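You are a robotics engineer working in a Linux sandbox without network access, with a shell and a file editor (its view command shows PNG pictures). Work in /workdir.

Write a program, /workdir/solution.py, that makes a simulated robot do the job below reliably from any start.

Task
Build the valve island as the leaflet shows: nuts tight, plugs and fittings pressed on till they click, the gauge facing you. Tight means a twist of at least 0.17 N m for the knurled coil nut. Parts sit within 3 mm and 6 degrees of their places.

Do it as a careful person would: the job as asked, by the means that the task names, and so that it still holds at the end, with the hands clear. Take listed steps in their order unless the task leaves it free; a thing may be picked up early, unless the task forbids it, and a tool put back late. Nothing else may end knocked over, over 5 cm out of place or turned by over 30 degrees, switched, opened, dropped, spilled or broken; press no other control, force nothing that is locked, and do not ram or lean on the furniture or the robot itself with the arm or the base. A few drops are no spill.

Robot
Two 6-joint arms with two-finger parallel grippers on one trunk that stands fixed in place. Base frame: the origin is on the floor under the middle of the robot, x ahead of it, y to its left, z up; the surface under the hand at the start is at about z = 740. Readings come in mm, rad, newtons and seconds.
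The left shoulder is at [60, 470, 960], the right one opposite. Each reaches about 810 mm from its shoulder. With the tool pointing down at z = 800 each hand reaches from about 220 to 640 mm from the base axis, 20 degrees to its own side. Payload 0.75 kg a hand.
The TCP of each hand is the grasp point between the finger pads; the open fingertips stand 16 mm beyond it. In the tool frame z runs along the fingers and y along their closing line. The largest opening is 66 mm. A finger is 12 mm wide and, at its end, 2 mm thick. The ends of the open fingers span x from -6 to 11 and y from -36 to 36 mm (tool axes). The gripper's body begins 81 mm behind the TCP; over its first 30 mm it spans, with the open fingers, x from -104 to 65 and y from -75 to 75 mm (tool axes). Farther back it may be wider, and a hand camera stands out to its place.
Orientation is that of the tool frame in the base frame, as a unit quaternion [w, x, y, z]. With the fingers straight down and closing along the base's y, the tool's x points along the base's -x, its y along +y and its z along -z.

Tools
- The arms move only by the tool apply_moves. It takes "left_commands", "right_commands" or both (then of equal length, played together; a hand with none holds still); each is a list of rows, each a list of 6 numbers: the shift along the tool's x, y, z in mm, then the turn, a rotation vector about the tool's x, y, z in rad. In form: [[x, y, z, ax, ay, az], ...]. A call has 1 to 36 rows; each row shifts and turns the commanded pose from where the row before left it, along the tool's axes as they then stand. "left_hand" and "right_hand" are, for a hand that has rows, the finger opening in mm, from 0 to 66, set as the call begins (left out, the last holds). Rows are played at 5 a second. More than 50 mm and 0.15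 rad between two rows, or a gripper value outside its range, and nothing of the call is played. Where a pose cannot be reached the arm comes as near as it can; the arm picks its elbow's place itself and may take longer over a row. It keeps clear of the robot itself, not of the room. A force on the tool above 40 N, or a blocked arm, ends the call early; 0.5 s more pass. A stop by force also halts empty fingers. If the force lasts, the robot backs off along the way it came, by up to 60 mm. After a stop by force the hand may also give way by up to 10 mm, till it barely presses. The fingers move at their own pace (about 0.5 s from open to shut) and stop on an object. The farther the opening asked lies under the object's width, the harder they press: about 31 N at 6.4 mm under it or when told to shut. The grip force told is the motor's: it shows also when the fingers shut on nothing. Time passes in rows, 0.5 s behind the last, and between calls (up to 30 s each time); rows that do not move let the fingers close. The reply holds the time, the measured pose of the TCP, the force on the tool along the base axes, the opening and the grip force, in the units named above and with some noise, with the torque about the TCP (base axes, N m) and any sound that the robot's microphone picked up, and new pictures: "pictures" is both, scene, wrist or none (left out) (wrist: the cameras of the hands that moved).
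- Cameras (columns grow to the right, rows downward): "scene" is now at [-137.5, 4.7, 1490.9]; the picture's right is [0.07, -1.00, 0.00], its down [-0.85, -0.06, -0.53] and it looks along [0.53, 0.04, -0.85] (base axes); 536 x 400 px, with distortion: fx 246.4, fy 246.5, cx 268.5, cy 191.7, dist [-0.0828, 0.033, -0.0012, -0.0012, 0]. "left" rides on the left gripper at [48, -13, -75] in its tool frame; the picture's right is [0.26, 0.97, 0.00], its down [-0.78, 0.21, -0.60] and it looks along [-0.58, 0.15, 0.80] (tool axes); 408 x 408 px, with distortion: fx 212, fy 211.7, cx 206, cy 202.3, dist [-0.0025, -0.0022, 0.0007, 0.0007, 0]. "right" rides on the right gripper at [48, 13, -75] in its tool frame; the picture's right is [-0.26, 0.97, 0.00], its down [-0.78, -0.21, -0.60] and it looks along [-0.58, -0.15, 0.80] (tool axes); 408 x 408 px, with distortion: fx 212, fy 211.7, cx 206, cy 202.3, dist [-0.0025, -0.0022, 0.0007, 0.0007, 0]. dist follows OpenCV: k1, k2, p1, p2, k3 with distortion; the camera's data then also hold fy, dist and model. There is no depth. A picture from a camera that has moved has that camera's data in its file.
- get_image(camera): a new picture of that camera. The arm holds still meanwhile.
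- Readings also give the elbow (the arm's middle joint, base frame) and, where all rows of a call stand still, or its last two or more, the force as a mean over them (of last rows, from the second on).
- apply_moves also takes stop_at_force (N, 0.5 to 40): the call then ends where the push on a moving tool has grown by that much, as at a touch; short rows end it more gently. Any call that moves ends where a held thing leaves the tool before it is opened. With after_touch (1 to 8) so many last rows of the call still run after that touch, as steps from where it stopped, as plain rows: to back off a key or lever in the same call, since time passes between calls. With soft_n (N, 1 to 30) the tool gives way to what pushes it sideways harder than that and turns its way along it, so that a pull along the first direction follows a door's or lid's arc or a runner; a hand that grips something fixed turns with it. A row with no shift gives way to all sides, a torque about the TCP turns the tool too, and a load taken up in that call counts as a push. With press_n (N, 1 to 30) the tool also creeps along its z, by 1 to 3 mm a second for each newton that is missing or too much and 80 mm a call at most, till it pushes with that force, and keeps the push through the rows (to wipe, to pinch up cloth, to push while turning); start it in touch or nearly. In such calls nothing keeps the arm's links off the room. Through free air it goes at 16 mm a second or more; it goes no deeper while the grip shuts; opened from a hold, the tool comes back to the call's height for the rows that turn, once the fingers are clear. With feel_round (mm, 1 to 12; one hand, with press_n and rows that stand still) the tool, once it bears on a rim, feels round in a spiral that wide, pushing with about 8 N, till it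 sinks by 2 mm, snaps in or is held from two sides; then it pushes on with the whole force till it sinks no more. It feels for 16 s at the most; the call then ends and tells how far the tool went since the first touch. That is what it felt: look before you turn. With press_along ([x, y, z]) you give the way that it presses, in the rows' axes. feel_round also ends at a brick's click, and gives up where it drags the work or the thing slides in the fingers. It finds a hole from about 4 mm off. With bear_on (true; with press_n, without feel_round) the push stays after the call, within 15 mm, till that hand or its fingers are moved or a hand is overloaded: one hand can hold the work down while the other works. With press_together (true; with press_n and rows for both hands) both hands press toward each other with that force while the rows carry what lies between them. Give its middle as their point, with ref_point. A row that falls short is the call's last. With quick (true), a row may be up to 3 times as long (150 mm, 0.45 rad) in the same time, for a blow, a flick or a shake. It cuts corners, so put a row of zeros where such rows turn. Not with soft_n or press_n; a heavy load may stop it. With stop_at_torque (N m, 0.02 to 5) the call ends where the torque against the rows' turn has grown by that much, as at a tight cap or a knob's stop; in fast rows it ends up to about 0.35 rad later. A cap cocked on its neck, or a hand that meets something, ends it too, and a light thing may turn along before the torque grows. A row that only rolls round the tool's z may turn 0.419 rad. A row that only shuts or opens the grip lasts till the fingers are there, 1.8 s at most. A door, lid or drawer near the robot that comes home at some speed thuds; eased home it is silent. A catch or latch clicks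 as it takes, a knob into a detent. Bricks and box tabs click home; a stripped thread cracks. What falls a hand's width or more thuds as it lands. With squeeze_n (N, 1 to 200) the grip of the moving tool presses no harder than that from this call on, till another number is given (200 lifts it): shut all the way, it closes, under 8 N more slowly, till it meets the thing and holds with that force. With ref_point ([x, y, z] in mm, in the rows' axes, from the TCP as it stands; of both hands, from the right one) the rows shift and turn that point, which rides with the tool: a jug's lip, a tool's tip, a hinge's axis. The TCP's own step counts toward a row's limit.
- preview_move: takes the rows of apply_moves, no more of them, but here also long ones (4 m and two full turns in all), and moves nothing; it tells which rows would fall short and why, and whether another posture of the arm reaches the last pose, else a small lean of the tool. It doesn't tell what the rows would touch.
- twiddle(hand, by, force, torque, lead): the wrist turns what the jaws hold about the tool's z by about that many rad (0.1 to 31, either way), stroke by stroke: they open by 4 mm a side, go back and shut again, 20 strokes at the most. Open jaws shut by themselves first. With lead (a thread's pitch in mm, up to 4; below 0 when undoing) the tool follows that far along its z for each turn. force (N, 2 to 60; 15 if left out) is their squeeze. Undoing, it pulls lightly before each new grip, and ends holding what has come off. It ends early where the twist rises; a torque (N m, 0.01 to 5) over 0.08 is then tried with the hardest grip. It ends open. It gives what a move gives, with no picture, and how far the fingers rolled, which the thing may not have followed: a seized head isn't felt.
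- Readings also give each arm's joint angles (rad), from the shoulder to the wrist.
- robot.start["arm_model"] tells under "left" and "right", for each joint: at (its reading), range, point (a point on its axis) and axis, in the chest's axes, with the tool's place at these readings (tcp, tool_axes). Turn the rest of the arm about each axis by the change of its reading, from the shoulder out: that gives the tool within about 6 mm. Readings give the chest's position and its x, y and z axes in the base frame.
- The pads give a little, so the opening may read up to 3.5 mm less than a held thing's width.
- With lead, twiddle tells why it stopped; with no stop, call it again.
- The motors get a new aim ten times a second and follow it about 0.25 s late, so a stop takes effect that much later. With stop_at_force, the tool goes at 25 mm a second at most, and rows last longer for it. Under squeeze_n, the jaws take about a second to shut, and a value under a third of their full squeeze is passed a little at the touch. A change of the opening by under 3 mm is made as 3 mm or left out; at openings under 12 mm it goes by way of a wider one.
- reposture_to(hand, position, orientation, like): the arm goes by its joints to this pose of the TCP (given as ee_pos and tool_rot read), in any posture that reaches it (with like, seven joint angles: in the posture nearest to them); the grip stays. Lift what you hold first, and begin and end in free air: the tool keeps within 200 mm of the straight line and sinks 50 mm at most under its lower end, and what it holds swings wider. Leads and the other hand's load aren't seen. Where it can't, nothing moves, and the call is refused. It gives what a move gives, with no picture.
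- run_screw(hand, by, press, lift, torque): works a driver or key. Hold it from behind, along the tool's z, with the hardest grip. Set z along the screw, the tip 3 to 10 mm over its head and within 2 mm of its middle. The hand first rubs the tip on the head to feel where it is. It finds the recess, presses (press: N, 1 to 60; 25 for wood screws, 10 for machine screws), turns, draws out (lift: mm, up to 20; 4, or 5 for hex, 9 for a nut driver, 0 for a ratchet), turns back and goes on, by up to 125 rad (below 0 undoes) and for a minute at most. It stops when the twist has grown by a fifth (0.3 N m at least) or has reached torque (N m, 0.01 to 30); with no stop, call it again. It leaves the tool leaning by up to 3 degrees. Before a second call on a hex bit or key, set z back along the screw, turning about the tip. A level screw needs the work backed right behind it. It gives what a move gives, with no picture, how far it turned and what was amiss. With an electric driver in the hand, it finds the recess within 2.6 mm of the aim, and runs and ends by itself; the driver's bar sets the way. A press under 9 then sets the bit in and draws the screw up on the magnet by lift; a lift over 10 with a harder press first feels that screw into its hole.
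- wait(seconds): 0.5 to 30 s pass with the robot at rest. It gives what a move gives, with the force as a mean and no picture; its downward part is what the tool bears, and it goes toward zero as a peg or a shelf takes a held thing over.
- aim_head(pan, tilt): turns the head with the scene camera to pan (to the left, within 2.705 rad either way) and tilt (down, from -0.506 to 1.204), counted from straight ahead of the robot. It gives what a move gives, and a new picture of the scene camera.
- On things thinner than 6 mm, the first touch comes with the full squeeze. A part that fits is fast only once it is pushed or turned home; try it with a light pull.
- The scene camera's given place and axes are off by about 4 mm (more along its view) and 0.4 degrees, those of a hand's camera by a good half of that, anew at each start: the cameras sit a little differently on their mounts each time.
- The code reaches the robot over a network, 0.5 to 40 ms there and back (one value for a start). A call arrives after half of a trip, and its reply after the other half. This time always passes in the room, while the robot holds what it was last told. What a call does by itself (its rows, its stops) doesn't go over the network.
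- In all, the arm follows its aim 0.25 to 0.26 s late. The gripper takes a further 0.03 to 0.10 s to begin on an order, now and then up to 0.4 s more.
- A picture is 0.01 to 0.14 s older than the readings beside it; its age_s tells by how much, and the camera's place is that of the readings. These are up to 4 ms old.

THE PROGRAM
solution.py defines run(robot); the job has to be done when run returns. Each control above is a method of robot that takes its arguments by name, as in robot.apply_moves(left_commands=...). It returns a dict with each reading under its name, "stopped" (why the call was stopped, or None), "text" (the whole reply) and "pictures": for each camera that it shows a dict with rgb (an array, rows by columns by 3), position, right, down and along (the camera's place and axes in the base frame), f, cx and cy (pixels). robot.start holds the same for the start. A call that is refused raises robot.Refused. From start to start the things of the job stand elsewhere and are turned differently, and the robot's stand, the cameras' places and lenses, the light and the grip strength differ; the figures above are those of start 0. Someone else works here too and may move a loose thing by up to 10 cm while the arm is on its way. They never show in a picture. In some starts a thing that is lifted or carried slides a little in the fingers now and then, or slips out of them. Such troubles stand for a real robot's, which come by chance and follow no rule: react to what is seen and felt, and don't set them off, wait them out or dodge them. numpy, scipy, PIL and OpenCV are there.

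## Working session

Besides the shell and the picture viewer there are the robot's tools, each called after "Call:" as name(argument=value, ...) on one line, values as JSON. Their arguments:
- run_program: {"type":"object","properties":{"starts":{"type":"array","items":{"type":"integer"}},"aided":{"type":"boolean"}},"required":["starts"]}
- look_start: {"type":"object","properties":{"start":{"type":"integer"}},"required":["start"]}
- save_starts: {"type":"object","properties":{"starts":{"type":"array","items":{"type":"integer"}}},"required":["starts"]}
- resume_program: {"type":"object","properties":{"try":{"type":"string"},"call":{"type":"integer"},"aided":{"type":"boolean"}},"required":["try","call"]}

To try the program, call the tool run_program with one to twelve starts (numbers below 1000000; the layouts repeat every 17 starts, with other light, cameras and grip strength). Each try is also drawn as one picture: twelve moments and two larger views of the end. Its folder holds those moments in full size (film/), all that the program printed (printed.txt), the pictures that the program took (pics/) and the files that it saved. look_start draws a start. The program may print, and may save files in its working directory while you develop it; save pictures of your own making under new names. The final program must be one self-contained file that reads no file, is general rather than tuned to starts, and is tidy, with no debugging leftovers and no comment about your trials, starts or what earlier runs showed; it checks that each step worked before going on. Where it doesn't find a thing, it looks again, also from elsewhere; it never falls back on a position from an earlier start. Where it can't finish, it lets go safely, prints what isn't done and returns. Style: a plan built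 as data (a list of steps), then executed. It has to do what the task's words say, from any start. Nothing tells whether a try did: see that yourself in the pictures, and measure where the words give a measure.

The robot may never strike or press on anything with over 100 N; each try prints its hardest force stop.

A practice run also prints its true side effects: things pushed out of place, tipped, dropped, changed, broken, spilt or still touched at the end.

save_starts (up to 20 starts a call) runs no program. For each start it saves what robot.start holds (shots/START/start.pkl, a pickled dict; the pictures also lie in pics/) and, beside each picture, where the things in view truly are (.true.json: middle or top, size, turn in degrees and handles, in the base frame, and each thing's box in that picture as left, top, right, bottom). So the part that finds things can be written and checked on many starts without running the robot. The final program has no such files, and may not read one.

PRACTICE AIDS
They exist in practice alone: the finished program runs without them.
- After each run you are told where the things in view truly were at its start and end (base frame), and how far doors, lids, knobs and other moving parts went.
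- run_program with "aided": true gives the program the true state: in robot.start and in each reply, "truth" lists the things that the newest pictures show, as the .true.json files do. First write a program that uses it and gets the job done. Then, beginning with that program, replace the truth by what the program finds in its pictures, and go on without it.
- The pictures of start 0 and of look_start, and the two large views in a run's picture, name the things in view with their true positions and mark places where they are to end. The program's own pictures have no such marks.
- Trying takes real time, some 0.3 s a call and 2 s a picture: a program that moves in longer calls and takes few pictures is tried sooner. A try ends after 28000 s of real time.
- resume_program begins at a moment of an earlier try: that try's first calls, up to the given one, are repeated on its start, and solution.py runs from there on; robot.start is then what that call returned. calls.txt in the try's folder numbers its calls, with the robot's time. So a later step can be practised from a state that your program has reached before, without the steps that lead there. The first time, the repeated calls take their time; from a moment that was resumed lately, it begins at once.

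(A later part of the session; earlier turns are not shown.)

View /workdir/tmp/o.png

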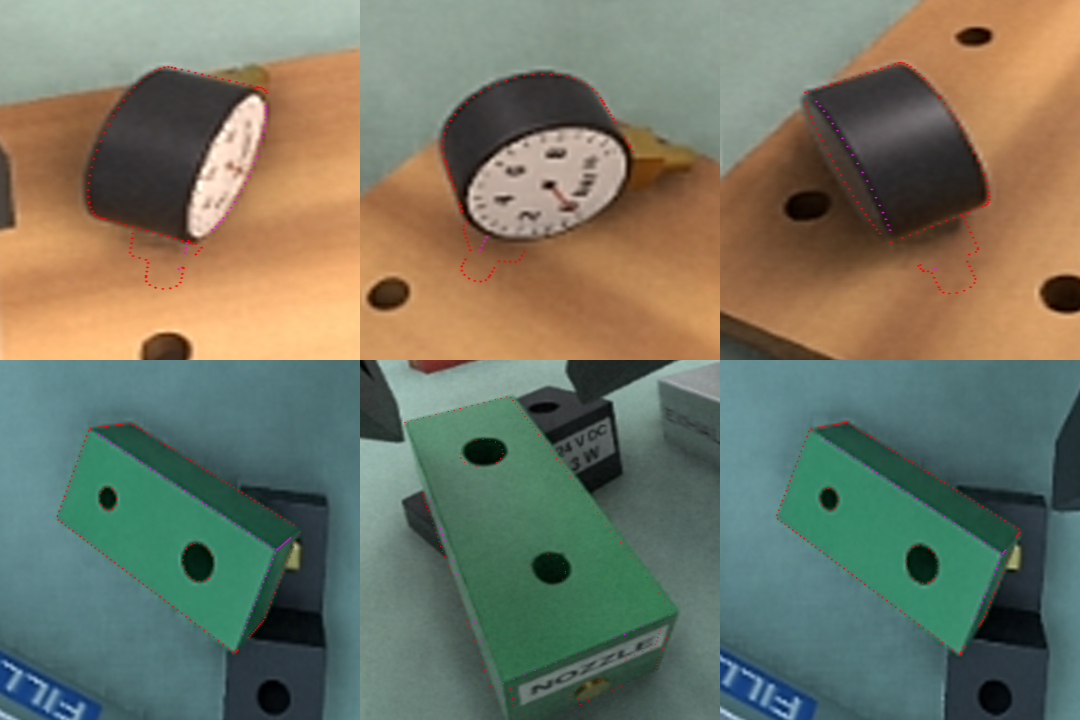

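```bash
cd /workdir && wc -l src/*.py && cat src/a_geom.py src/b_parts.py
```

```text
  217 src/a_geom.py
  144 src/b_parts.py
  250 src/c_view.py
  261 src/d_arm.py
  264 src/e_bench.py
  257 src/f_plan.py
  534 src/g_skills.py
   35 src/h_run.py
 1962 total
import contextlib
import copy
import functools
import itertools
import math
import re
from collections import namedtuple

import cv2
import numpy as np
from scipy.spatial import ConvexHull
from scipy.spatial.transform import Rotation

# ---------------------------------------------------------------- frames

X, Y, Z = np.eye(3)


def dot(a, b):
    return np.einsum("...i,...i", a, b)


def norm(v):
    return np.sqrt(dot(v, v))


def unit(v):
    return v / np.maximum(norm(v), 1e-12)[..., None]


def rot(vector):
    """Rotation matrix of a rotation vector in radians."""
    return Rotation.from_rotvec(vector).as_matrix()


def rotvec(matrix):
    return Rotation.from_matrix(matrix).as_rotvec()


def frame(position=(0, 0, 0), rotation=None):
    T = np.eye(4)
    T[:3, 3] = position
    if rotation is not None:
        T[:3, :3] = rotation
    return T


def shift(x=0.0, y=0.0, z=0.0):
    return frame((x, y, z))


def hinge(axis, angle):
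    """Turn about the x, y or z axis (0, 1, 2) by an angle in radians."""
    T = np.eye(4)
    i, j = (axis + 1) % 3, (axis + 2) % 3
    T[i, i] = T[j, j] = math.cos(angle)
    T[j, i] = math.sin(angle)
    T[i, j] = -T[j, i]
    return T


def turn(axis, degrees):
    return hinge(int(axis.argmax()), math.radians(degrees))


def inv(T):
    return frame(-T[:3, :3].T @ T[:3, 3], T[:3, :3].T)


def apply(T, points):
    return np.asarray(points, float) @ T[:3, :3].T + T[:3, 3]


def twist(T):
    """Shift (mm) and rotation vector (rad) of a frame, as six numbers."""
    return np.r_[T[:3, 3], rotvec(T[:3, :3])]


def untwist(six):
    return frame(six[:3], rot(six[3:]))


def gap(A, B):
    """Distance (mm) and angle (degrees) between two frames."""
    cos = (np.trace(A[:3, :3].T @ B[:3, :3]) - 1) / 2
    return norm(A[:3, 3] - B[:3, 3]), np.degrees(np.arccos(np.clip(cos, -1, 1)))


def blend(A, B, share):
    """The frame part of the way from A to B."""
    return A @ untwist(share * twist(inv(A) @ B))


def heading(T):
    """Direction of a frame's x axis seen from above, in degrees."""
    return np.degrees(np.arctan2(T[1, 0], T[0, 0]))


def slant(T):
    """Angle of a frame's z axis from the vertical, in degrees."""
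    return np.degrees(np.arccos(np.clip(T[2, 2], -1, 1)))


def about(pivot, motion, T):
    """A frame after a motion that is given along the axes of a pivot."""
    return pivot @ motion @ inv(pivot) @ T


def ease(share):
    return (1 - np.cos(np.pi * np.clip(share, 0, 1))) / 2


# ---------------------------------------------------------------- shapes

class Solid:
    """A convex piece: bounding planes, and points along its sharp edges."""

    def __init__(self, corners, colour, points, tangents, barrel=None):
        planes = ConvexHull(corners).equations
        planes = planes[np.unique(planes.round(4) + 0.0, axis=0, return_index=True)[1]]
        self.normals, self.offsets = planes[:, :3], -planes[:, 3]
        self.centre = (corners.min(0) + corners.max(0)) / 2
        self.radius = norm(corners - self.centre).max()
        self.corners, self.colour = corners, np.array(colour, float)
        self.points, self.tangents, self.barrel = points, tangents, barrel

    def moved(self, T):
        twin, R = copy.copy(self), T[:3, :3]
        twin.centre, twin.corners, twin.points = (apply(T, p) for p in (self.centre, self.corners, self.points))
        twin.normals, twin.tangents = self.normals @ R.T, self.tangents @ R.T
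        twin.offsets = self.offsets + twin.normals @ T[:3, 3]
        twin.barrel = self.barrel and (*apply(T, self.barrel[:2]), *self.barrel[2:])
        return twin

    def outline(self, eye):
        """Edge points and their tangents, with a barrel's contour as seen from the eye."""
        if self.barrel is None:
            return self.points, self.tangents
        start, end, r0, r1 = self.barrel
        axis = unit(end - start)
        toward = eye - start - axis * ((eye - start) @ axis)
        distance = norm(toward)
        level = r0 + (r1 - r0) * ((eye - start) @ axis) / norm(end - start)
        cos = np.clip(level / max(distance, 1e-6), -1, 1)
        toward = unit(toward)
        sides = [cos * toward + s * np.sqrt(1 - cos * cos) * np.cross(axis, toward) for s in (1, -1)]
        points, tangents = along_lines([(start + r0 * n, end + r1 * n) for n in sides])
        return np.vstack([self.points, points]), np.vstack([self.tangents, tangents])


def along_lines(lines, spacing=1.5):
    points, tangents = [np.zeros((0, 3))], [np.zeros((0, 3))]
    for a, b in lines:
        count = int(norm(b - a) / spacing + 0.37)
        points.append(a + np.outer((np.arange(count) + 0.5) / max(count, 1), b - a))
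        tangents.append(np.tile(unit(b - a), (count, 1)))
    return np.vstack(points), np.vstack(tangents)


def box(x0, x1, y0, y1, z0, z1, colour, spacing=1.5):
    corners = np.array([(x, y, z) for x in (x0, x1) for y in (y0, y1) for z in (z0, z1)], float)
    thin = [bit for bit, size in ((4, x1 - x0), (2, y1 - y0), (1, z1 - z0)) if abs(size) < 0.5]
    lines = [(corners[i], corners[i | bit]) for bit in (1, 2, 4) for i in range(8)
             if not i & bit and all(i & t for t in thin)]
    return Solid(corners, colour, *along_lines(lines, spacing))


def rod(start, end, radius, colour, end_radius=None, rims=(0, 1)):
    start, end = np.array(start, float), np.array(end, float)
    radii = (radius, radius if end_radius is None else end_radius)
    axis = unit(end - start)
    u = unit(np.cross(axis, X if abs(axis[0]) < 0.9 else Y))

    def ring(count):
        angles = np.arange(count) * 2 * np.pi / count
        return np.outer(np.cos(angles), u) + np.outer(np.sin(angles), np.cross(axis, u))

    corners = np.vstack([start + radii[0] * ring(20), end + radii[1] * ring(20)])
    spokes = ring(int(np.clip(radius * 4.2 + 0.37, 12, 60)))
    if norm(end - start) < 0.5:
        rims = (1,)
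    points = np.vstack([np.zeros((0, 3))] + [(start, end)[i] + radii[i] * spokes for i in rims])
    return Solid(corners, colour, points, np.tile(np.cross(axis, spokes), (len(rims), 1)), (start, end) + radii)


def post(x, y, z0, z1, radius, colour, **more):
    return rod((x, y, z0), (x, y, z1), radius, colour, **more)


def lump(corners, colour, lines=()):
    corners = np.array(corners, float)
    return Solid(corners, colour, *along_lines([(corners[i], corners[j]) for i, j in lines]))


def cast(bodies, eye, rays):
    """First hit of unit rays on (shape, pose) bodies: distance, number of the solid (-1 for
    none) and surface normal."""
    depth, struck = np.full(len(rays), 1e4), np.full(len(rays), -1)
    normal = np.tile(Z, (len(rays), 1))
    solids = [(solid, pose) for shape, pose in bodies for solid in shape]
    if not solids:
        return depth, struck, normal
    rays = np.ascontiguousarray(rays.T, np.float32)
    centres = np.vstack([apply(pose, [solid.centre for solid in shape]) for shape, pose in bodies]) - eye
    beyond = (centres ** 2).sum(1) - np.array([solid.radius for solid, _ in solids]) ** 2
    close = np.float32(centres) @ rays > np.where(beyond > 0, np.sqrt(np.abs(beyond)), -1e4)[:, None]
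    for number in np.flatnonzero(close.any(1)):
        solid, pose = solids[number]
        near, normals = np.flatnonzero(close[number]), solid.normals @ pose[:3, :3].T
        slope = np.float32(normals) @ rays[:, near] + 1e-12
        reach = np.float32(solid.offsets + normals @ (pose[:3, 3] - eye))[:, None] / slope
        entering = np.where(slope < 0, reach, -np.inf)
        enter, leave = entering.max(0), np.where(slope > 0, reach, np.inf).min(0)
        hit = (enter < leave) & (enter > 0) & (enter < depth[near])
        depth[near[hit]], struck[near[hit]] = enter[hit], number
        normal[near[hit]] = normals[entering[:, hit].argmax(0)]
    return depth, struck, normal


# ---------------------------------------------------------------- the things of the job
# Each shape stands as it will on the island: x away from the robot, y to the left, z up.

TABLE = 740.0
BLACK, DARK, HOLE, GREY = (42, 42, 42), (62, 62, 63), (5, 5, 5), (162, 162, 165)
STEEL, ALUMINIUM, BRASS, BRONZE = (150, 150, 150), (185, 184, 183), (182, 155, 84), (160, 103, 48)
WOOD, WHITE, ORANGE, RING = (220, 155, 92), (220, 218, 215), (250, 160, 70), (70, 135, 215)
MAT = (160, 180, 167)
TINTS = {"blue": (80, 122, 195), "green": (88, 160, 112), "red": (213, 93, 85)}

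STATIONS = {"blue": 55.0, "green": 0.0, "red": -55.0}
PORTS = {"rear left": (22, 105), "front left": (-22, 105), "rear right": (26, -105), "front right": (-26, -105)}
BLOCK_HOLES = [(x, y, 7) for x in (-28, 28) for y in (-35, 35)]
DECK, POST_X, TAB_X = 27.6, 14.0, -19.0
PORT_TOP, VALVE_TOP, LEDGE_TOP, COIL_TOP, POST_TOP = 11.6, 26.0, 37.2, 56.0, 67.3


def disc(x, y, z, radius, colour):
    return post(x, y, z - 0.1, z + 0.05, radius, colour)


def bore(x, height, radius):
    return post(x, 0, -0.05, height + 0.05, radius, HOLE)


def manifold_shape():
    """The origin is in the middle of the deck."""
    shape = [box(-44.2, 44, -124.5, 124.5, -DECK, 0, ALUMINIUM, 2.5)]
    shape += [box(-11.6, 11.6, y - 11, y + 11, -DECK, 4.2 - DECK, ALUMINIUM) for y in (-135.6, 135.6)]
    for colour, y in STATIONS.items():
        shape += [box(-24.6, 30.8, y - 12.9, y + 12.9, -0.1, 0.1, DARK),
                  box(-30.8, -24.6, y - 12.9, y + 12.9, -0.1, 0.1, TINTS[colour]),
                  box(-44.3, -44.1, y - 21, y + 21, -23.6, -6.9, TINTS[colour]),
                  post(POST_X, y, 0, POST_TOP, 4.1, STEEL, rims=(1,)),
                  post(-18, y, 0, 27.9, 2.4, STEEL, rims=(1,))]
    for x, y in PORTS.values():
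        shape += [post(x, y, 0, PORT_TOP - 2, 7.7, BRASS, rims=(0,)),
                  post(x, y, PORT_TOP - 2, PORT_TOP, 7.8, RING, rims=(1,)),
                  disc(x, y, PORT_TOP, 4.3, (70, 60, 40))]
    return shape


def valve_shape(colour):
    """The origin is at the foot of the large hole."""
    return [box(-46, 18, -13.9, 13.9, 0, 26, TINTS[colour]), bore(0, 26, 4.6), bore(-32, 26, 3),
            box(-46.1, -45.9, -12.2, 12.2, 14, 23.3, WHITE), rod((-45.9, 0, 7.4), (-46.2, 0, 7.4), 3.1, BRASS)]


SHAPES = {
    "manifold": manifold_shape(),
    "block": [box(-49.8, 49.8, -64.8, 64.8, 0, 18.3, WOOD, 2.5)],
    "coil": [box(-15, 14.8, -13.9, 13.9, 0, 30.1, DARK), box(-45.9, -15, -13.8, 13.8, 0, 11.1, DARK),
             bore(0, 30.1, 4.5), box(-36.3, -29.7, -5.8, 5.8, 11.1, 18.2, BRASS)],
    "nut": [post(0, 0, 0.6, 11.7, 11.9, BRASS), post(0, 0, 11.7, 15.1, 11.2, BRASS, rims=(1,)),
            disc(0, 0, 0.6, 4.2, HOLE)],
    "plug": [box(-10.8, 11, -10.9, 10.9, 0, 27.5, GREY), rod((-10.8, 0, 18.1), (-17, 0, 18.1), 6.2, BLACK),
             rod((-17, 0, 18.1), (-20.4, 0, 18.1), 5.1, BLACK), post(0, 0, 27.5, 28.7, 2.2, ORANGE, rims=(1,))],
    "silencer": [post(0, 0, 17.1, 44.7, 7.8, BRONZE, end_radius=6.5), post(0, 0, 11, 17.1, 7.7, BRASS),
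                 post(0, 0, 1, 11, 3.5, BRASS, rims=(0,))],
    "elbow": [post(0, 0, 11.2, 35, 7.25, DARK, rims=(0,)), rod((0, 0, 28.2), (0, -18.2, 28.2), 7.2, DARK, rims=(1,)),
              rod((0, -18.2, 28.2), (0, -20.6, 28.2), 6.7, RING, rims=(1,)), post(0, 0, 1, 11.2, 3.7, DARK, rims=(0,))],
    "gauge": [rod((9.4, 0, 42), (-9.7, 0, 42), 19.9, DARK), rod((-9.6, 0, 42), (-9.8, 0, 42), 18, WHITE),
              box(-5.8, 5.8, -5.8, 5.8, 11.3, 24, BRONZE), post(0, 0, 1, 11.3, 3.7, BRONZE, rims=(0,))],
}
SHAPES.update({colour + " valve": valve_shape(colour) for colour in TINTS})

# How a part is handled. rests: the directions of its own that can point up when it lies loose.
# grips: (point, closing axis, width, drawback). mouth: how far above its seat it starts to engage.
# joint: how it goes home. round: whether its turn about z makes no difference.
Kind = namedtuple("Kind", "rests grips mouth joint round")
LAST_RESORT = 20


def askew(point, width):
    """Grips at an angle to a part's sides, which turn it square as the fingers close."""
    return [(point, turn(Z, a)[:3, 1], width + abs(a) / 3, LAST_RESORT + abs(a) / 2) for a in (-28, -14, 14, 28)]


KINDS = {
    "block": Kind((Z,), [], 0, None, False),
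    "coil": Kind((Z, -X, Y, -Y, -Z),
                 [((-1, 0, 18), Y, 27.6, 0), ((-6, 0, 23), Y, 27.6, 0.6), ((0, 0, 22), X, 30, 3),
                  ((0, 0, 15), Z, 30, 0), *askew((-1, 0, 21), 27.6)], POST_TOP - VALVE_TOP, "slide", False),
    "nut": Kind((Z, X, -Z), [((0, 0, 8), Y, 23.5, 0)], POST_TOP - COIL_TOP, "thread", True),
    "plug": Kind((Z, -X, Y, -Y, -Z),
                 [((0, 0, 17), Y, 21.6, 0), ((0, 0, 14), Z, 28, 0), *askew((0, 0, 19), 21.6)], 6.5, "snap", False),
    "silencer": Kind((X, -Z), [((0, 0, 30), Y, 14.4, 0)], 11, "snap", True),
    "elbow": Kind((X, -X), [((0, -7, 28), Y, 27.8, 0), ((0, -3, 28), X, 14.4, 2)], 11, "snap", False),
    "gauge": Kind((-X, X), [((0, 0, 42), X, 19, 0),
                            *(((0, 0, 42), turn(X, a)[:3, 1], 39.5, 0) for a in range(-24, 25, 8))], 11, "snap", False),
}
KINDS.update({colour + " valve": Kind(
    (Z, -X, X, Y, -Y, -Z),
    [((-5, 0, 17), Y, 27.8, 0), ((-5, 0, 21), Y, 27.8, 0.6), ((-15, 0, 19), Y, 27.8, 1.5),
     ((-32, 0, 20), Y, 27.8, 13), ((9, 0, 20), Y, 27.8, 4), ((-14, 0, 13), Z, 26, 0)],
    POST_TOP, "slide", False) for colour in TINTS})
FITTINGS = ("silencer", "elbow", "gauge")


@functools.lru_cache(maxsize=None)
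def corners_of(kind):
    return np.vstack([solid.corners for solid in SHAPES[kind]])


def middle_of(kind):
    return (corners_of(kind).min(0) + corners_of(kind).max(0)) / 2


def tipped(kind, up):
    """The pose of a thing with its middle at the origin and the given direction of its own pointing up."""
    axis = unit(np.cross(up, Z)) if abs(up[2]) < 1 else Y
    return frame(rotation=rot(axis * math.acos(up[2]))) @ frame(-middle_of(kind))


def resting(kind, up):
    """The same pose, with the thing lying over the origin."""
    return shift(z=-apply(tipped(kind, up), corners_of(kind))[:, 2].min()) @ tipped(kind, up)


def every_way(kind):
    """Poses about the origin that cover all the ways in which a thing can be turned."""
    if KINDS[kind].round:
        ups = [turn(Y, angle)[:3, 2] for angle in range(15, 180, 15)]
    else:
        ups = [(turn(Z, 137.5 * k) @ hinge(1, math.acos((k - 24.5) / 25)))[:3, 2] for k in range(50)]
    return [turn(Z, angle) @ tipped(kind, up) for up in (*KINDS[kind].rests, *ups) for angle in range(0, 360, 15)]


@functools.lru_cache(maxsize=200)
def finger_shape(opening):
    """Both fingers in the tool frame."""
    shape = []
    for side in (1, -1):
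        def out(y):
            return side * (opening / 2 + y)

        blade = [(x, out(y), 16.2) for y in (-0.1, 1.7) for x in (8.4, -1.5)]
        blade += [(23, out(6.05), -50), (-24.6, out(6.05), -50), (22.1, out(28.7), -50), (-24.6, out(28.7), -50)]
        shape += [lump(blade, BLACK, [(0, 1), (1, 5), (2, 6)]),
                  rod((16.2, out(7), -49), (16.2, out(25.5), -49), 10.6, BLACK, rims=()),
                  lump(list(itertools.product((-20, 19), (out(7), out(25.7)), (-81, -50))), BLACK)]
    return shape
```

```bash
cd /workdir && cat src/c_view.py
```

```text
# ---------------------------------------------------------------- fitting models to pictures

def tone(colour):
    return np.log(np.asarray(colour) + 10.0)


def lightness(tones):
    return (tones[..., 0] + tones[..., 1] + tones[..., 2]) / 3


def chroma(tones):
    return tones - lightness(tones)[..., None]


def resembles(tones, colour, facing=Z):
    """Whether balanced tones could show a surface of this colour, lit or in shade, and not the mat."""
    off, apart = tones - tone(colour), tone(colour) - tone(MAT)
    miss, dark = norm(chroma(off)), lightness(apart) < -0.8
    leeway = np.where(dark, 0.22, np.minimum(np.clip(0.6 * norm(chroma(apart)), 0.13, 0.3), norm(chroma(off + apart))))
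    darkest = -1.35 + 0.5 * np.clip(facing[..., 2], 0, 1)
    return (miss < leeway) & (lightness(off) > darkest) & (lightness(off) < 0.55)


class View:
    """A picture, the pose of its camera, and the bodies that ride in front of it."""

    def __init__(self, picture, pose=None, hiding=()):
        self.hiding = list(hiding)
        self.rgb = picture["rgb"].astype(np.float32)
        self.soft = cv2.GaussianBlur(self.rgb, (0, 0), 0.7)
        self.focal = np.array([picture["f"], picture.get("fy", picture["f"])])
        self.centre = np.array([picture["cx"], picture["cy"]])
        self.dist = np.array(picture.get("dist", np.zeros(5)), float)
        self.pose = self.told_pose(picture) if pose is None else pose
        self.tones = self.plain = None

    @staticmethod
    def told_pose(picture):
        axes = np.array([picture["right"], picture["down"], picture["along"]]).T
        return frame(picture["position"], rot(rotvec(axes)))

    def project(self, points):
        x, y, depth = self.pose[:3, :3].T @ (np.reshape(points, (-1, 3)) - self.pose[:3, 3]).T
        depth = np.maximum(depth, 1e-3)
        x, y = np.clip(x / depth, -2, 2), np.clip(y / depth, -2, 2)
        k1, k2, p1, p2, k3 = self.dist
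        r2 = x * x + y * y
        gain = 1 + r2 * (k1 + r2 * (k2 + r2 * k3))
        gain += 2 * (p1 * y + p2 * x)
        u, v = (x * gain + p2 * r2) * self.focal[0] + self.centre[0], (y * gain + p1 * r2) * self.focal[1] + self.centre[1]
        return np.stack([u, v], -1).reshape(np.shape(points)[:-1] + (2,))

    def rays(self, pixels):
        plain = (np.reshape(pixels, (-1, 1, 2)) - self.centre) / self.focal
        plain = cv2.undistortPoints(plain, np.eye(3), self.dist).reshape(-1, 2)
        return unit(np.c_[plain, np.ones(len(plain))]) @ self.pose[:3, :3].T

    def inside(self, pixels, margin=4):
        height, width = self.rgb.shape[:2]
        u, v = pixels[..., 0], pixels[..., 1]
        return (u > margin) & (v > margin) & (u < width - 1 - margin) & (v < height - 1 - margin)

    def sample(self, pixels, image=None):
        pixels = pixels.astype(np.float32)
        return cv2.remap(self.soft if image is None else image, pixels[..., 0], pixels[..., 1],
                         cv2.INTER_LINEAR, borderMode=cv2.BORDER_REPLICATE)

    def onto(self, pixels, height):
        """Where the pixels' rays meet a level plane."""
        rays, eye = self.rays(pixels), self.pose[:3, 3]
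        return eye + rays * (height - eye[2]) / np.minimum(rays[:, 2:], -1e-3)

    def lattice(self, step):
        height, width = self.rgb.shape[:2]
        return np.stack(np.meshgrid(np.arange(0.0, width, step), np.arange(0.0, height, step)), -1)

    def covered(self, bodies):
        """Mask of the pixels on or next to the bodies."""
        pixels = self.lattice(3)
        hit = cast(bodies, self.pose[:3, 3], self.rays(pixels))[1].reshape(pixels.shape[:2]) >= 0
        mask = np.kron(hit, np.ones((3, 3), np.uint8))[:self.rgb.shape[0], :self.rgb.shape[1]]
        return cv2.dilate(mask, np.ones((7, 7)), anchor=(2, 2)) > 0

    def balance(self, shown):
        """Take the light's colour and the exposure out of the picture, given pixels that are mostly mat."""
        levels = np.log(cv2.GaussianBlur(self.rgb, (0, 0), 1.0) + 10)
        samples = self.sample(shown[None], levels)[0]
        mat = np.median(samples, 0)
        for width in (0.08, 0.04):
            alike = (norm(chroma(samples - mat)) < width) & (lightness(samples - mat) > -0.5)
            mat = np.median(samples[alike], 0) if alike.any() else mat
        self.tones = (levels - mat + tone(MAT)).astype(np.float32)
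        self.plain = ((norm(chroma(levels - mat)) < 0.045)
                      & (np.abs(lightness(levels - mat) + 0.1) < 0.45))

    def across(self, points, tangents):
        """Pixels of edge points, and the unit normals of the edges in the picture."""
        pixels = self.project(points)
        along = unit(self.project(points + 0.1 * tangents) - pixels)
        return pixels, along[..., ::-1] * (1, -1)


def visible_edges(view, shape, pose, others=()):
    """The shape's edge points that show cleanly: points and tangents in its own frame, the step
    of colour expected across each (zero where only shading makes it), and their indices."""
    eye = view.pose[:3, 3]
    outlines = [solid.outline(apply(inv(pose), eye)) for solid in shape]
    points, tangents = (np.vstack(part) for part in zip(*outlines))
    world = apply(pose, points)
    pixels, normals = view.across(world, tangents @ pose[:3, :3].T)
    index = np.flatnonzero(view.inside(pixels) & ((world - eye) @ view.pose[:3, 2] > 5))
    if not len(index):
        return points[:0], tangents[:0], points[:0], index
    bodies = [(shape, pose), *others]
    rays = view.rays(pixels[index] + np.array([-2.2, -0.7, 0.7, 2.2, 0])[:, None, None] * normals[index])
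    depth, struck, facing = (a.reshape(5, len(index), *a.shape[1:]) for a in cast(bodies, eye, rays))
    colour = np.array([solid.colour for body, _ in bodies for solid in body] + [MAT])[struck]
    own = struck == np.repeat(np.arange(len(shape)), [len(o[0]) for o in outlines])[index]
    distance = norm(world[index] - eye)

    def differ(i, j):
        return (norm(colour[i] - colour[j]) > 1) | (dot(facing[i], facing[j]) < 0.6)

    keep = (depth[4] > distance - 1) & own[1:3].any(0) & (own | (depth > distance - 4)).all(0)
    keep &= (differ(1, 2) | (np.abs(depth[1] - depth[2]) > 6)) & ~differ(0, 1) & ~differ(2, 3)
    shade = np.log(colour * (0.75 + 0.25 * np.clip(facing[..., 2:], 0, 1)) + 20)
    contrast = shade[2] - shade[1]
    sure = np.abs(lightness(contrast)) > 0.6
    tinted = norm(chroma(contrast)) > 0.25
    expected = np.where(sure[:, None], unit(contrast), np.where(tinted[:, None], unit(chroma(contrast)), 0))
    index = index[keep]
    return points[index], tangents[index], expected[keep], index


def edge_response(gradient, level, expected):
    """How well a colour gradient agrees with the expected step, relative to the brightness."""
    return np.where(norm(expected) > 0, dot(gradient, expected), norm(gradient)) / (level + 25)


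def find_edges(view, pixels, normals, expected, reach):
    """Offset (px) along each normal to the best edge within reach, and that edge's strength."""
    steps = np.arange(-reach - 1.5, reach + 1.6, 0.5)
    line = pixels[:, None] + steps[:, None] * normals[:, None]
    side = (normals[:, ::-1] * (1, -1))[:, None]
    profile = sum(view.sample(line + k * side) for k in (-1, 0, 1)) / 3
    gradient = profile[:, 4:] - profile[:, :-4]
    response = edge_response(gradient, profile.mean((1, 2))[:, None], expected[:, None])
    before, here, after = response[:, :-2], response[:, 1:-1], response[:, 2:]
    steps = steps[3:-3]
    peaks = np.where((here >= before) & (here > after) & (here > 0), here, 0)
    best = (np.sqrt(peaks) * np.exp(-0.5 * (steps / (0.8 * reach)) ** 2)).argmax(1)
    rows = np.arange(len(pixels))
    a, b, c = before[rows, best], here[rows, best], after[rows, best]
    fine = np.clip(0.5 * (a - c) / np.minimum(a - 2 * b + c, -1e-9), -0.5, 0.5)
    return steps[best] + 0.5 * fine, peaks[rows, best]


class Fit:
    """A fitted pose, the share and number of edge points that agree with it, and what the
    picture alone tells about it (an information matrix along the pivot's axes)."""

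    def __init__(self, pose, share=0.0, count=0, information=None):
        self.pose, self.share, self.count = pose, share, count
        self.information = np.zeros((6, 6)) if information is None else information


def fit(view, shape, pose, sigma, others=(), reaches=(6, 4, 3, 2, 2), pivot=None, prior=None):
    """Refine a shape's pose on the picture's edges. sigma is the doubt about the prior pose
    (mm, degrees) along the axes of pivot. The share of edge points that agree rates the result."""
    prior = pose if prior is None else prior
    pivot = prior if pivot is None else pivot
    sigma = np.r_[sigma[:3], np.radians(sigma[3:])]
    state = twist(inv(pivot) @ pose @ inv(prior) @ pivot)

    def placed(six):
        return about(pivot, untwist(six), prior)

    for number, reach in enumerate(reaches):
        pose = placed(state)
        if number % 2 == 0:
            points, tangents, expected, _ = visible_edges(view, shape, pose, others)
        if len(points) < 8:
            return Fit(pose)
        pixels, normals = view.across(apply(pose, points), tangents @ pose[:3, :3].T)
        offset, strength = find_edges(view, pixels, normals, expected, reach)
        nudges = np.diag([1e-2] * 3 + [1e-4] * 3)
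        slopes = np.stack([((view.project(apply(placed(state + d), points)) - pixels) * normals).sum(1) / d.max()
                           for d in nudges], 1)
        trust = np.clip((strength - 0.02) / 0.15, 0, 1)
        change = np.zeros(6)
        for width in np.geomspace(reach, max(0.2 * reach, 0.5), 6):
            weight = trust / (1 + ((offset - slopes @ change) / width) ** 2) ** 2 / (0.6 + 0.2 * reach) ** 2
            information = (slopes.T * weight) @ slopes
            change = np.linalg.solve(information + np.diag(sigma ** -2.0),
                                     (slopes.T * weight) @ offset - state / sigma ** 2)
        state = state + change
    agree = (np.abs(offset - slopes @ change) < 1.0) & (strength > 0.04)
    return Fit(placed(state), agree.mean(), int(agree.sum()), information)


def likeness(view, shape, pose, others=()):
    """The share of the shape's visible surface that has the right colour, the share of its outline's
    area that is visible, and that area in pixels."""
    corners = view.project(apply(pose, np.vstack([solid.corners for solid in shape])))
    pixels = np.stack(np.meshgrid(*np.linspace(corners.min(0), corners.max(0), 24).T), -1).reshape(-1, 2)
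    rays, eye = view.rays(pixels), view.pose[:3, 3]
    depth, struck, facing = cast([(shape, pose)], eye, rays)
    shown = (struck >= 0) & view.inside(pixels, 1) & (depth < cast(others, eye, rays)[0] + 1)
    if not shown.any():
        return 0.0, 0.0, 0.0
    colours = np.array([solid.colour for solid in shape])[struck[shown]]
    alike = resembles(view.sample(pixels[None, shown], view.tones)[0], colours, facing[shown])
    return alike.mean(), shown.sum() / (struck >= 0).sum(), shown.mean() * np.ptp(corners, axis=0).prod()


def sweep(view, shape, poses, moves, others=(), blur=1.5, keep=3):
    """Coarse search: every pose, shifted by every move; the best few that lie apart."""
    image = cv2.GaussianBlur(view.rgb, (0, 0), blur)
    slopes = [cv2.Sobel(image, cv2.CV_32F, *order) * blur / 4 for order in ((1, 0), (0, 1))]
    level = cv2.GaussianBlur(lightness(view.rgb), (0, 0), 3)
    found = []
    for pose in poses:
        points, tangents, expected, _ = visible_edges(view, shape, pose, others)
        if len(points) < 8:
            continue
        every = slice(None, None, 1 + len(points) // 130)
        world = apply(pose, points[every])
        normals = np.float32(view.across(world, tangents[every] @ pose[:3, :3].T)[1])
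        pixels = view.project(world + moves[:, None])
        du, dv = (view.sample(pixels, s) for s in slopes)
        brightness = view.sample(pixels, level)
        response = edge_response(du * normals[:, :1] + dv * normals[:, 1:], brightness, np.float32(expected[every]))
        stray = norm(dv * normals[:, :1] - du * normals[:, 1:]) / (brightness + 25)
        score = (np.tanh((response - stray) / 0.2) * view.inside(pixels)).sum(1) / (len(world) + 15)
        for i in np.argsort(-score)[:4 * keep]:
            found.append((score[i], shift(*moves[i]) @ pose))
    best = []
    for _, pose in sorted(found, key=lambda entry: -entry[0]):
        if all(norm(twist(inv(other) @ pose) * [1, 1, 1, 20, 20, 20]) > 5 for other in best):
            best.append(pose)
            if len(best) == keep:
                break
    return best


def grid(x, y, step, z=0.0):
    axes = [np.arange(-(r // step), r // step + 1) * step for r in (x, y, z)]
    return np.stack(np.meshgrid(*axes), -1).reshape(-1, 3).astype(float)
```

```bash
cd /workdir && cat src/e_bench.py
```

```text
# ---------------------------------------------------------------- what stands where

class Thing:
    def __init__(self, kind, pose):
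        self.kind, self.shape, self.pose = kind, SHAPES[kind], pose

    @property
    def body(self):
        return self.shape, self.pose

    @property
    def middle(self):
        return apply(self.pose, middle_of(self.kind))

    def spun(self, *angles):
        """Its pose, turned about the vertical through its bulk by each angle."""
        bulk = apply(self.pose, self.shape[0].centre) if self.kind == "plug" else self.middle
        return [about(frame(bulk), turn(Z, angle), self.pose) for angle in angles]


def disk(radius):
    return cv2.getStructuringElement(cv2.MORPH_ELLIPSE, (2 * radius + 1,) * 2)


def block_first(kinds):
    return sorted(set(kinds), key=lambda kind: (kind != "block", kind))


class Bench:
    """The island as far as it is built, the loose things, and the parts of the table seen to be bare."""

    CORNER, CELLS = np.array([100, -650]), np.array([800, 1300])  # a map of the table in millimetres
    STRANGER = 45  # the height allowed for whatever is not known

    def __init__(self, pose, wanted):
        self.pose, self.fitted = pose, {}
        self.things, self.missing = [], list(wanted)
        self.last_seen, self.unsought = {}, set(wanted)
        self.bare = np.zeros(self.CELLS, np.uint8)
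        self.claim((self.island, pose))

    @staticmethod
    def find_manifold(view):
        """The manifold's pose in a picture of the head's camera, or None."""
        shape, level = SHAPES["manifold"], shift(560, 0, TABLE + DECK)
        starts = sweep(view, shape, [level @ turn(Z, a) for a in range(-30, 31, 6)], grid(150, 210, 7), keep=6)
        best = max((fit(view, shape, pose, (10, 10, 0.1, 0.05, 0.05, 5), reaches=(3, 2, 2, 2)) for pose in starts),
                   key=lambda seen: seen.count, default=Fit(level))
        note("manifold", best.share, best.count, best.pose[:3, 3], heading(best.pose))
        return best.pose if best.share > 0.6 else None

    @property
    def island(self):
        return SHAPES["manifold"] + [solid for _, solids in self.fitted.values() for solid in solids]

    def bodies(self, but=None):
        return [(self.island, self.pose)] + [thing.body for thing in self.things if thing is not but]

    def of_kind(self, *kinds):
        return [thing for thing in self.things if thing.kind in kinds]

    def together(self, thing):
        """A thing and whatever moves with it: the block and the fittings in it go as one."""
        for block in self.of_kind("block"):
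            group = [block] + [fitting for fitting in self.of_kind(*FITTINGS) if gap(fitting.pose, block.pose)[0] < 55]
            if thing in group:
                return group
        return [thing]

    def build_in(self, name, kind, place):
        self.fitted[name] = place, [solid.moved(place) for solid in SHAPES[kind]]

    @contextlib.contextmanager
    def without(self, name):
        """The island as it would be without one of its parts."""
        whole = self.fitted
        self.fitted = {other: entry for other, entry in whole.items() if other != name}
        try:
            yield
        finally:
            self.fitted = whole

    def lose(self, *things):
        for thing in things:
            if thing in self.things:
                note("lost", thing.kind)
                self.things.remove(thing)
                self.missing.append(thing.kind)
                self.unsought.add(thing.kind)
                self.last_seen[thing.kind] = [np.r_[thing.middle[:2], TABLE + 15]]

    def within_work(self, points):
        local = apply(inv(self.pose), points)
        return (np.abs(local[..., 0] + 90) < 290) & (np.abs(local[..., 1]) < 460)

    # -- the map

    def outlines(self, bodies):
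        """The top height and the outline on the map of each solid, the lowest first."""
        pieces = [apply(pose, solid.corners) for shape, pose in bodies for solid in shape]
        return [(p[:, 2].max() - TABLE, cv2.convexHull(np.int32((p[:, :2] - self.CORNER).round()[:, ::-1])))
                for p in sorted(pieces, key=lambda p: p[:, 2].max())]

    def claim(self, body):
        """The table under and around a known thing holds no stranger."""
        for _, outline in self.outlines([body]):
            cv2.fillConvexPoly(self.bare, outline, 1)
            cv2.polylines(self.bare, [outline], True, 1, 36)

    def distrust(self, point):
        """Something unknown lies at about this point."""
        cv2.circle(self.bare, np.int32(point[:2] - self.CORNER)[::-1].tolist(), 45, 0, -1)

    def heights(self, but=None):
        """How high things stand on each cell. What is unknown behind the island may be a tall stand."""
        solid = cv2.morphologyEx(cv2.morphologyEx(self.bare, cv2.MORPH_CLOSE, disk(5)), cv2.MORPH_OPEN, disk(8))
        unknown = cv2.distanceTransform(1 - solid, cv2.DIST_L2, 3)
        behind = np.arange(self.CELLS[0])[:, None] + self.CORNER[0] > self.pose[0, 3] + 50
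        heights = np.uint8(np.where(unknown > 0, np.minimum(self.STRANGER + 1.5 * unknown * behind, 255), 0))
        for height, outline in self.outlines(self.bodies(but)):
            cv2.fillConvexPoly(heights, outline, int(np.clip(round(height), 0, 255)))
        return heights

    # -- looking

    def take_in(self, view):
        """Balance a picture's colours on the mat, and note where the table shows bare."""
        pixels = view.lattice(6).reshape(-1, 2)
        table = self.within_work(view.onto(pixels, TABLE))
        table &= cast(self.bodies() + view.hiding, view.pose[:3, 3], view.rays(pixels))[1] < 0
        view.balance(pixels[table] if table.sum() > 30 else pixels)
        plain = cv2.erode(cv2.medianBlur(np.uint8(view.plain & ~view.covered(view.hiding)), 5), disk(1))
        cells = np.stack(np.mgrid[1:self.CELLS[0]:4, 1:self.CELLS[1]:4], -1) + self.CORNER
        pixels = view.project(np.dstack([cells, np.full(cells.shape[:2], TABLE)]))
        self.bare |= np.kron(view.sample(pixels, plain) & view.inside(pixels), np.ones((4, 4), np.uint8))

    def vacated(self, view):
        """The loose things in whose places the picture shows bare mat."""
        gone = []
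        for thing in self.things:
            bulk = thing.shape[0]
            pixels = view.project(apply(thing.pose, 0.7 * bulk.corners + 0.3 * bulk.centre))
            if (view.inside(pixels) & view.sample(pixels[None], np.uint8(view.plain))[0]).mean() > 0.85:
                gone.append(thing)
        return gone

    def blotches(self, view, kind, known):
        """Points above the table where the picture shows, on the mat, a patch of the kind's colour and size."""
        mask = np.uint8(resembles(view.tones, SHAPES[kind][0].colour) & ~known)
        mask = cv2.morphologyEx(cv2.morphologyEx(mask, cv2.MORPH_CLOSE, disk(1)), cv2.MORPH_OPEN, np.ones((2, 2)))
        count, labels, stats, centres = cv2.connectedComponentsWithStats(mask)
        if count < 2:
            return []
        points = view.onto(centres[1:], TABLE + 15)
        depth = (points - view.pose[:3, 3]) @ view.pose[:3, 2]
        size = stats[1:, 4] * (depth / view.focal[0]) ** 2 / np.sort(np.ptp(corners_of(kind), axis=0))[1:].prod()
        good = []
        for i in np.flatnonzero((size > 0.2) & (size < 3.5) & self.within_work(points)):
            close = cv2.dilate(np.uint8(labels == i + 1), disk(2))
            around = (cv2.dilate(close, disk(4)) > close) & ~known
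            if view.plain[around].sum() > 0.35 * around.sum():
                good.append(i)
        return [points[i] for i in sorted(good, key=lambda i: abs(math.log(size[i])))]

    def rate(self, view, kind, pose, sigma, but=None):
        """Fit a kind at a pose: the weight of the evidence for it, the thing, and its merit from 0 to 1."""
        shape, others = SHAPES[kind], self.bodies(but) + view.hiding
        seen = fit(view, shape, pose, sigma, others, (5, 3, 2, 2), pivot=frame(apply(pose, middle_of(kind))))
        alike, shown, area = likeness(view, shape, seen.pose, others)
        merit = seen.share * min(alike + 0.25, 1) * min(shown + 0.35, 1) * min(seen.count / 25, 1)
        evidence = (seen.share * alike) ** 2 * (seen.count * area) ** 0.5 * (1 if slant(pose) < 30 else 0.9)
        return evidence, Thing(kind, seen.pose), merit

    def match(self, view, kind, poses, moves, but=None):
        """The thing of a kind that fits best at or near any of the poses, and its merit."""
        shape, others = SHAPES[kind], self.bodies(but) + view.hiding
        rated = functools.partial(self.rate, view, kind, sigma=(4, 4, 1.2, 0.7, 0.7, 8), but=but)
        fits = [rated(pose) for pose in sweep(view, shape, poses, moves, others, keep=min(2 + len(poses) // 15, 8))]
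        _, thing, merit = max(fits, key=lambda entry: entry[0], default=(0, None, 0.0))
        if merit > 0.3 and not KINDS[kind].round:
            for pose in thing.spun(*((90, 180, 270) if kind == "plug" else (180,))):
                fits += map(rated, sweep(view, shape, [pose], grid(4, 4, 1), others, keep=1))
            _, thing, merit = max(fits, key=lambda entry: entry[0])
        note("  match", kind, round(merit, 2), thing and (thing.pose[:3, 3], round(heading(thing.pose)), round(slant(thing.pose))))
        return thing, merit

    def guesses(self, view, kind, known, tumbled):
        """Groups of poses at which a thing of this kind may stand, each with the shifts to try."""
        if kind in FITTINGS:
            for block, hole in itertools.product(self.of_kind("block"), BLOCK_HOLES):
                place = block.pose @ shift(*hole)
                if all(gap(place, other.pose)[0] > 10 for other in self.of_kind(*FITTINGS)):
                    yield [place @ turn(Z, a) for a in ([0] if KINDS[kind].round else (0, 90, 180, 270))], grid(3, 3, 1.5)
            if not tumbled:
                return
        for x, y, _ in self.blotches(view, kind, known)[:5]:
            if kind == "block":
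                yield [shift(x, y, TABLE) @ turn(Z, a) for a in range(-90, 90, 6)], grid(30, 30, 3)
            else:
                yield [shift(x, y, TABLE) @ turn(Z, a) @ resting(kind, up)
                       for up in (KINDS[kind].rests if tumbled else [Z])
                       for a in ([0] if KINDS[kind].round and up[2] else range(0, 360, 12))], grid(14, 14, 2)

    def search(self, views, tumbled=False):
        """Look for what is missing in pictures that were taken in. Doubtful finds are taken last, and
        only of things that stand upright."""
        doubtful = []
        for view in views:
            known = view.covered(self.bodies() + view.hiding) if self.missing else None
            for kind in block_first(self.missing):
                for poses, moves in self.guesses(view, kind, known, tumbled):
                    thing, merit = self.match(view, kind, poses, moves)
                    if merit > 0.75:
                        self.adopt(thing)
                    elif merit > 0.5 and not tumbled:
                        doubtful.append((merit, thing))
                    if kind not in self.missing:
                        break
        for _, thing in sorted(doubtful, key=lambda entry: -entry[0]):
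            self.adopt(thing)

    def oddness(self, view, kind, points):
        """How much the picture shows, about each point, of the kind's colours in place of those expected."""
        pixels, bodies = view.lattice(2), self.bodies()
        _, struck, facing = cast(bodies, view.pose[:3, 3], view.rays(pixels))
        tones = view.sample(pixels, view.tones).reshape(-1, 3)

        def unlike(colour, shade):
            return norm(chroma(tones - tone(colour))) + 0.3 * np.abs(lightness(tones - tone(colour)) + shade)

        expected = np.array([solid.colour for shape, _ in bodies for solid in shape] + [MAT])[struck]
        own = np.min([unlike(solid.colour, 0.2) for solid in SHAPES[kind]], 0)
        odd = (own < 0.3) & (own + 0.08 < unlike(expected, 0.6 * (1 - facing[:, 2].clip(0))))
        odd = np.where(view.covered(view.hiding)[::2, ::2], 0.3, odd.reshape(pixels.shape[:2]))
        return view.sample(view.project(points) / 2, cv2.GaussianBlur(np.float32(np.pad(odd[1:-1, 1:-1], 1)), (0, 0), 5))

    def rummage(self, views, kind, near):
        """Look about a point, in several pictures at once, for a thing that lies anyhow on anything."""
        points = (grid(100, 100, 4) + (*near[:2], TABLE))[:, None] + np.outer(range(8, 120, 4), Z)
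        odd = np.array([self.oddness(view, kind, points) for view in views])
        rank, finds = odd.prod(0), []
        for _ in range(2):
            peak = np.unravel_index(rank.argmax(), rank.shape)
            rank[norm(points - points[peak]) < 35] = 0
            view, poses = views[odd[(..., *peak)].argmax()], frame(points[peak]) @ every_way(kind)
            for pose in sweep(view, SHAPES[kind], poses, grid(14, 14, 2), self.bodies() + view.hiding, keep=15):
                for doubt, other in itertools.product((6, 4, 2, 1), [view, *views]):
                    pose = self.rate(other, kind, pose, doubt * np.array([1, 1, 1, 2, 2, 2]))[1].pose
                evidence, _, merits = zip(*(self.rate(other, kind, pose, (1, 1, 1, 0.5, 0.5, 0.5)) for other in views))
                finds.append((sum(evidence) * np.mean(merits), np.median(merits), Thing(kind, pose)))
            _, merit, thing = max(finds, key=lambda entry: entry[0])
            note("  rummage", kind, points[peak], round(merit, 2), thing.middle, round(slant(thing.pose)))
            if merit > 0.7:
                break
        if merit > 0.5:
            self.adopt(thing)

    def adopt(self, thing):
        if thing.kind in self.missing and all(norm(other.middle - thing.middle) > 16 for other in self.things):
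            self.things.append(thing)
            self.missing.remove(thing.kind)
            self.claim(thing.body)
```

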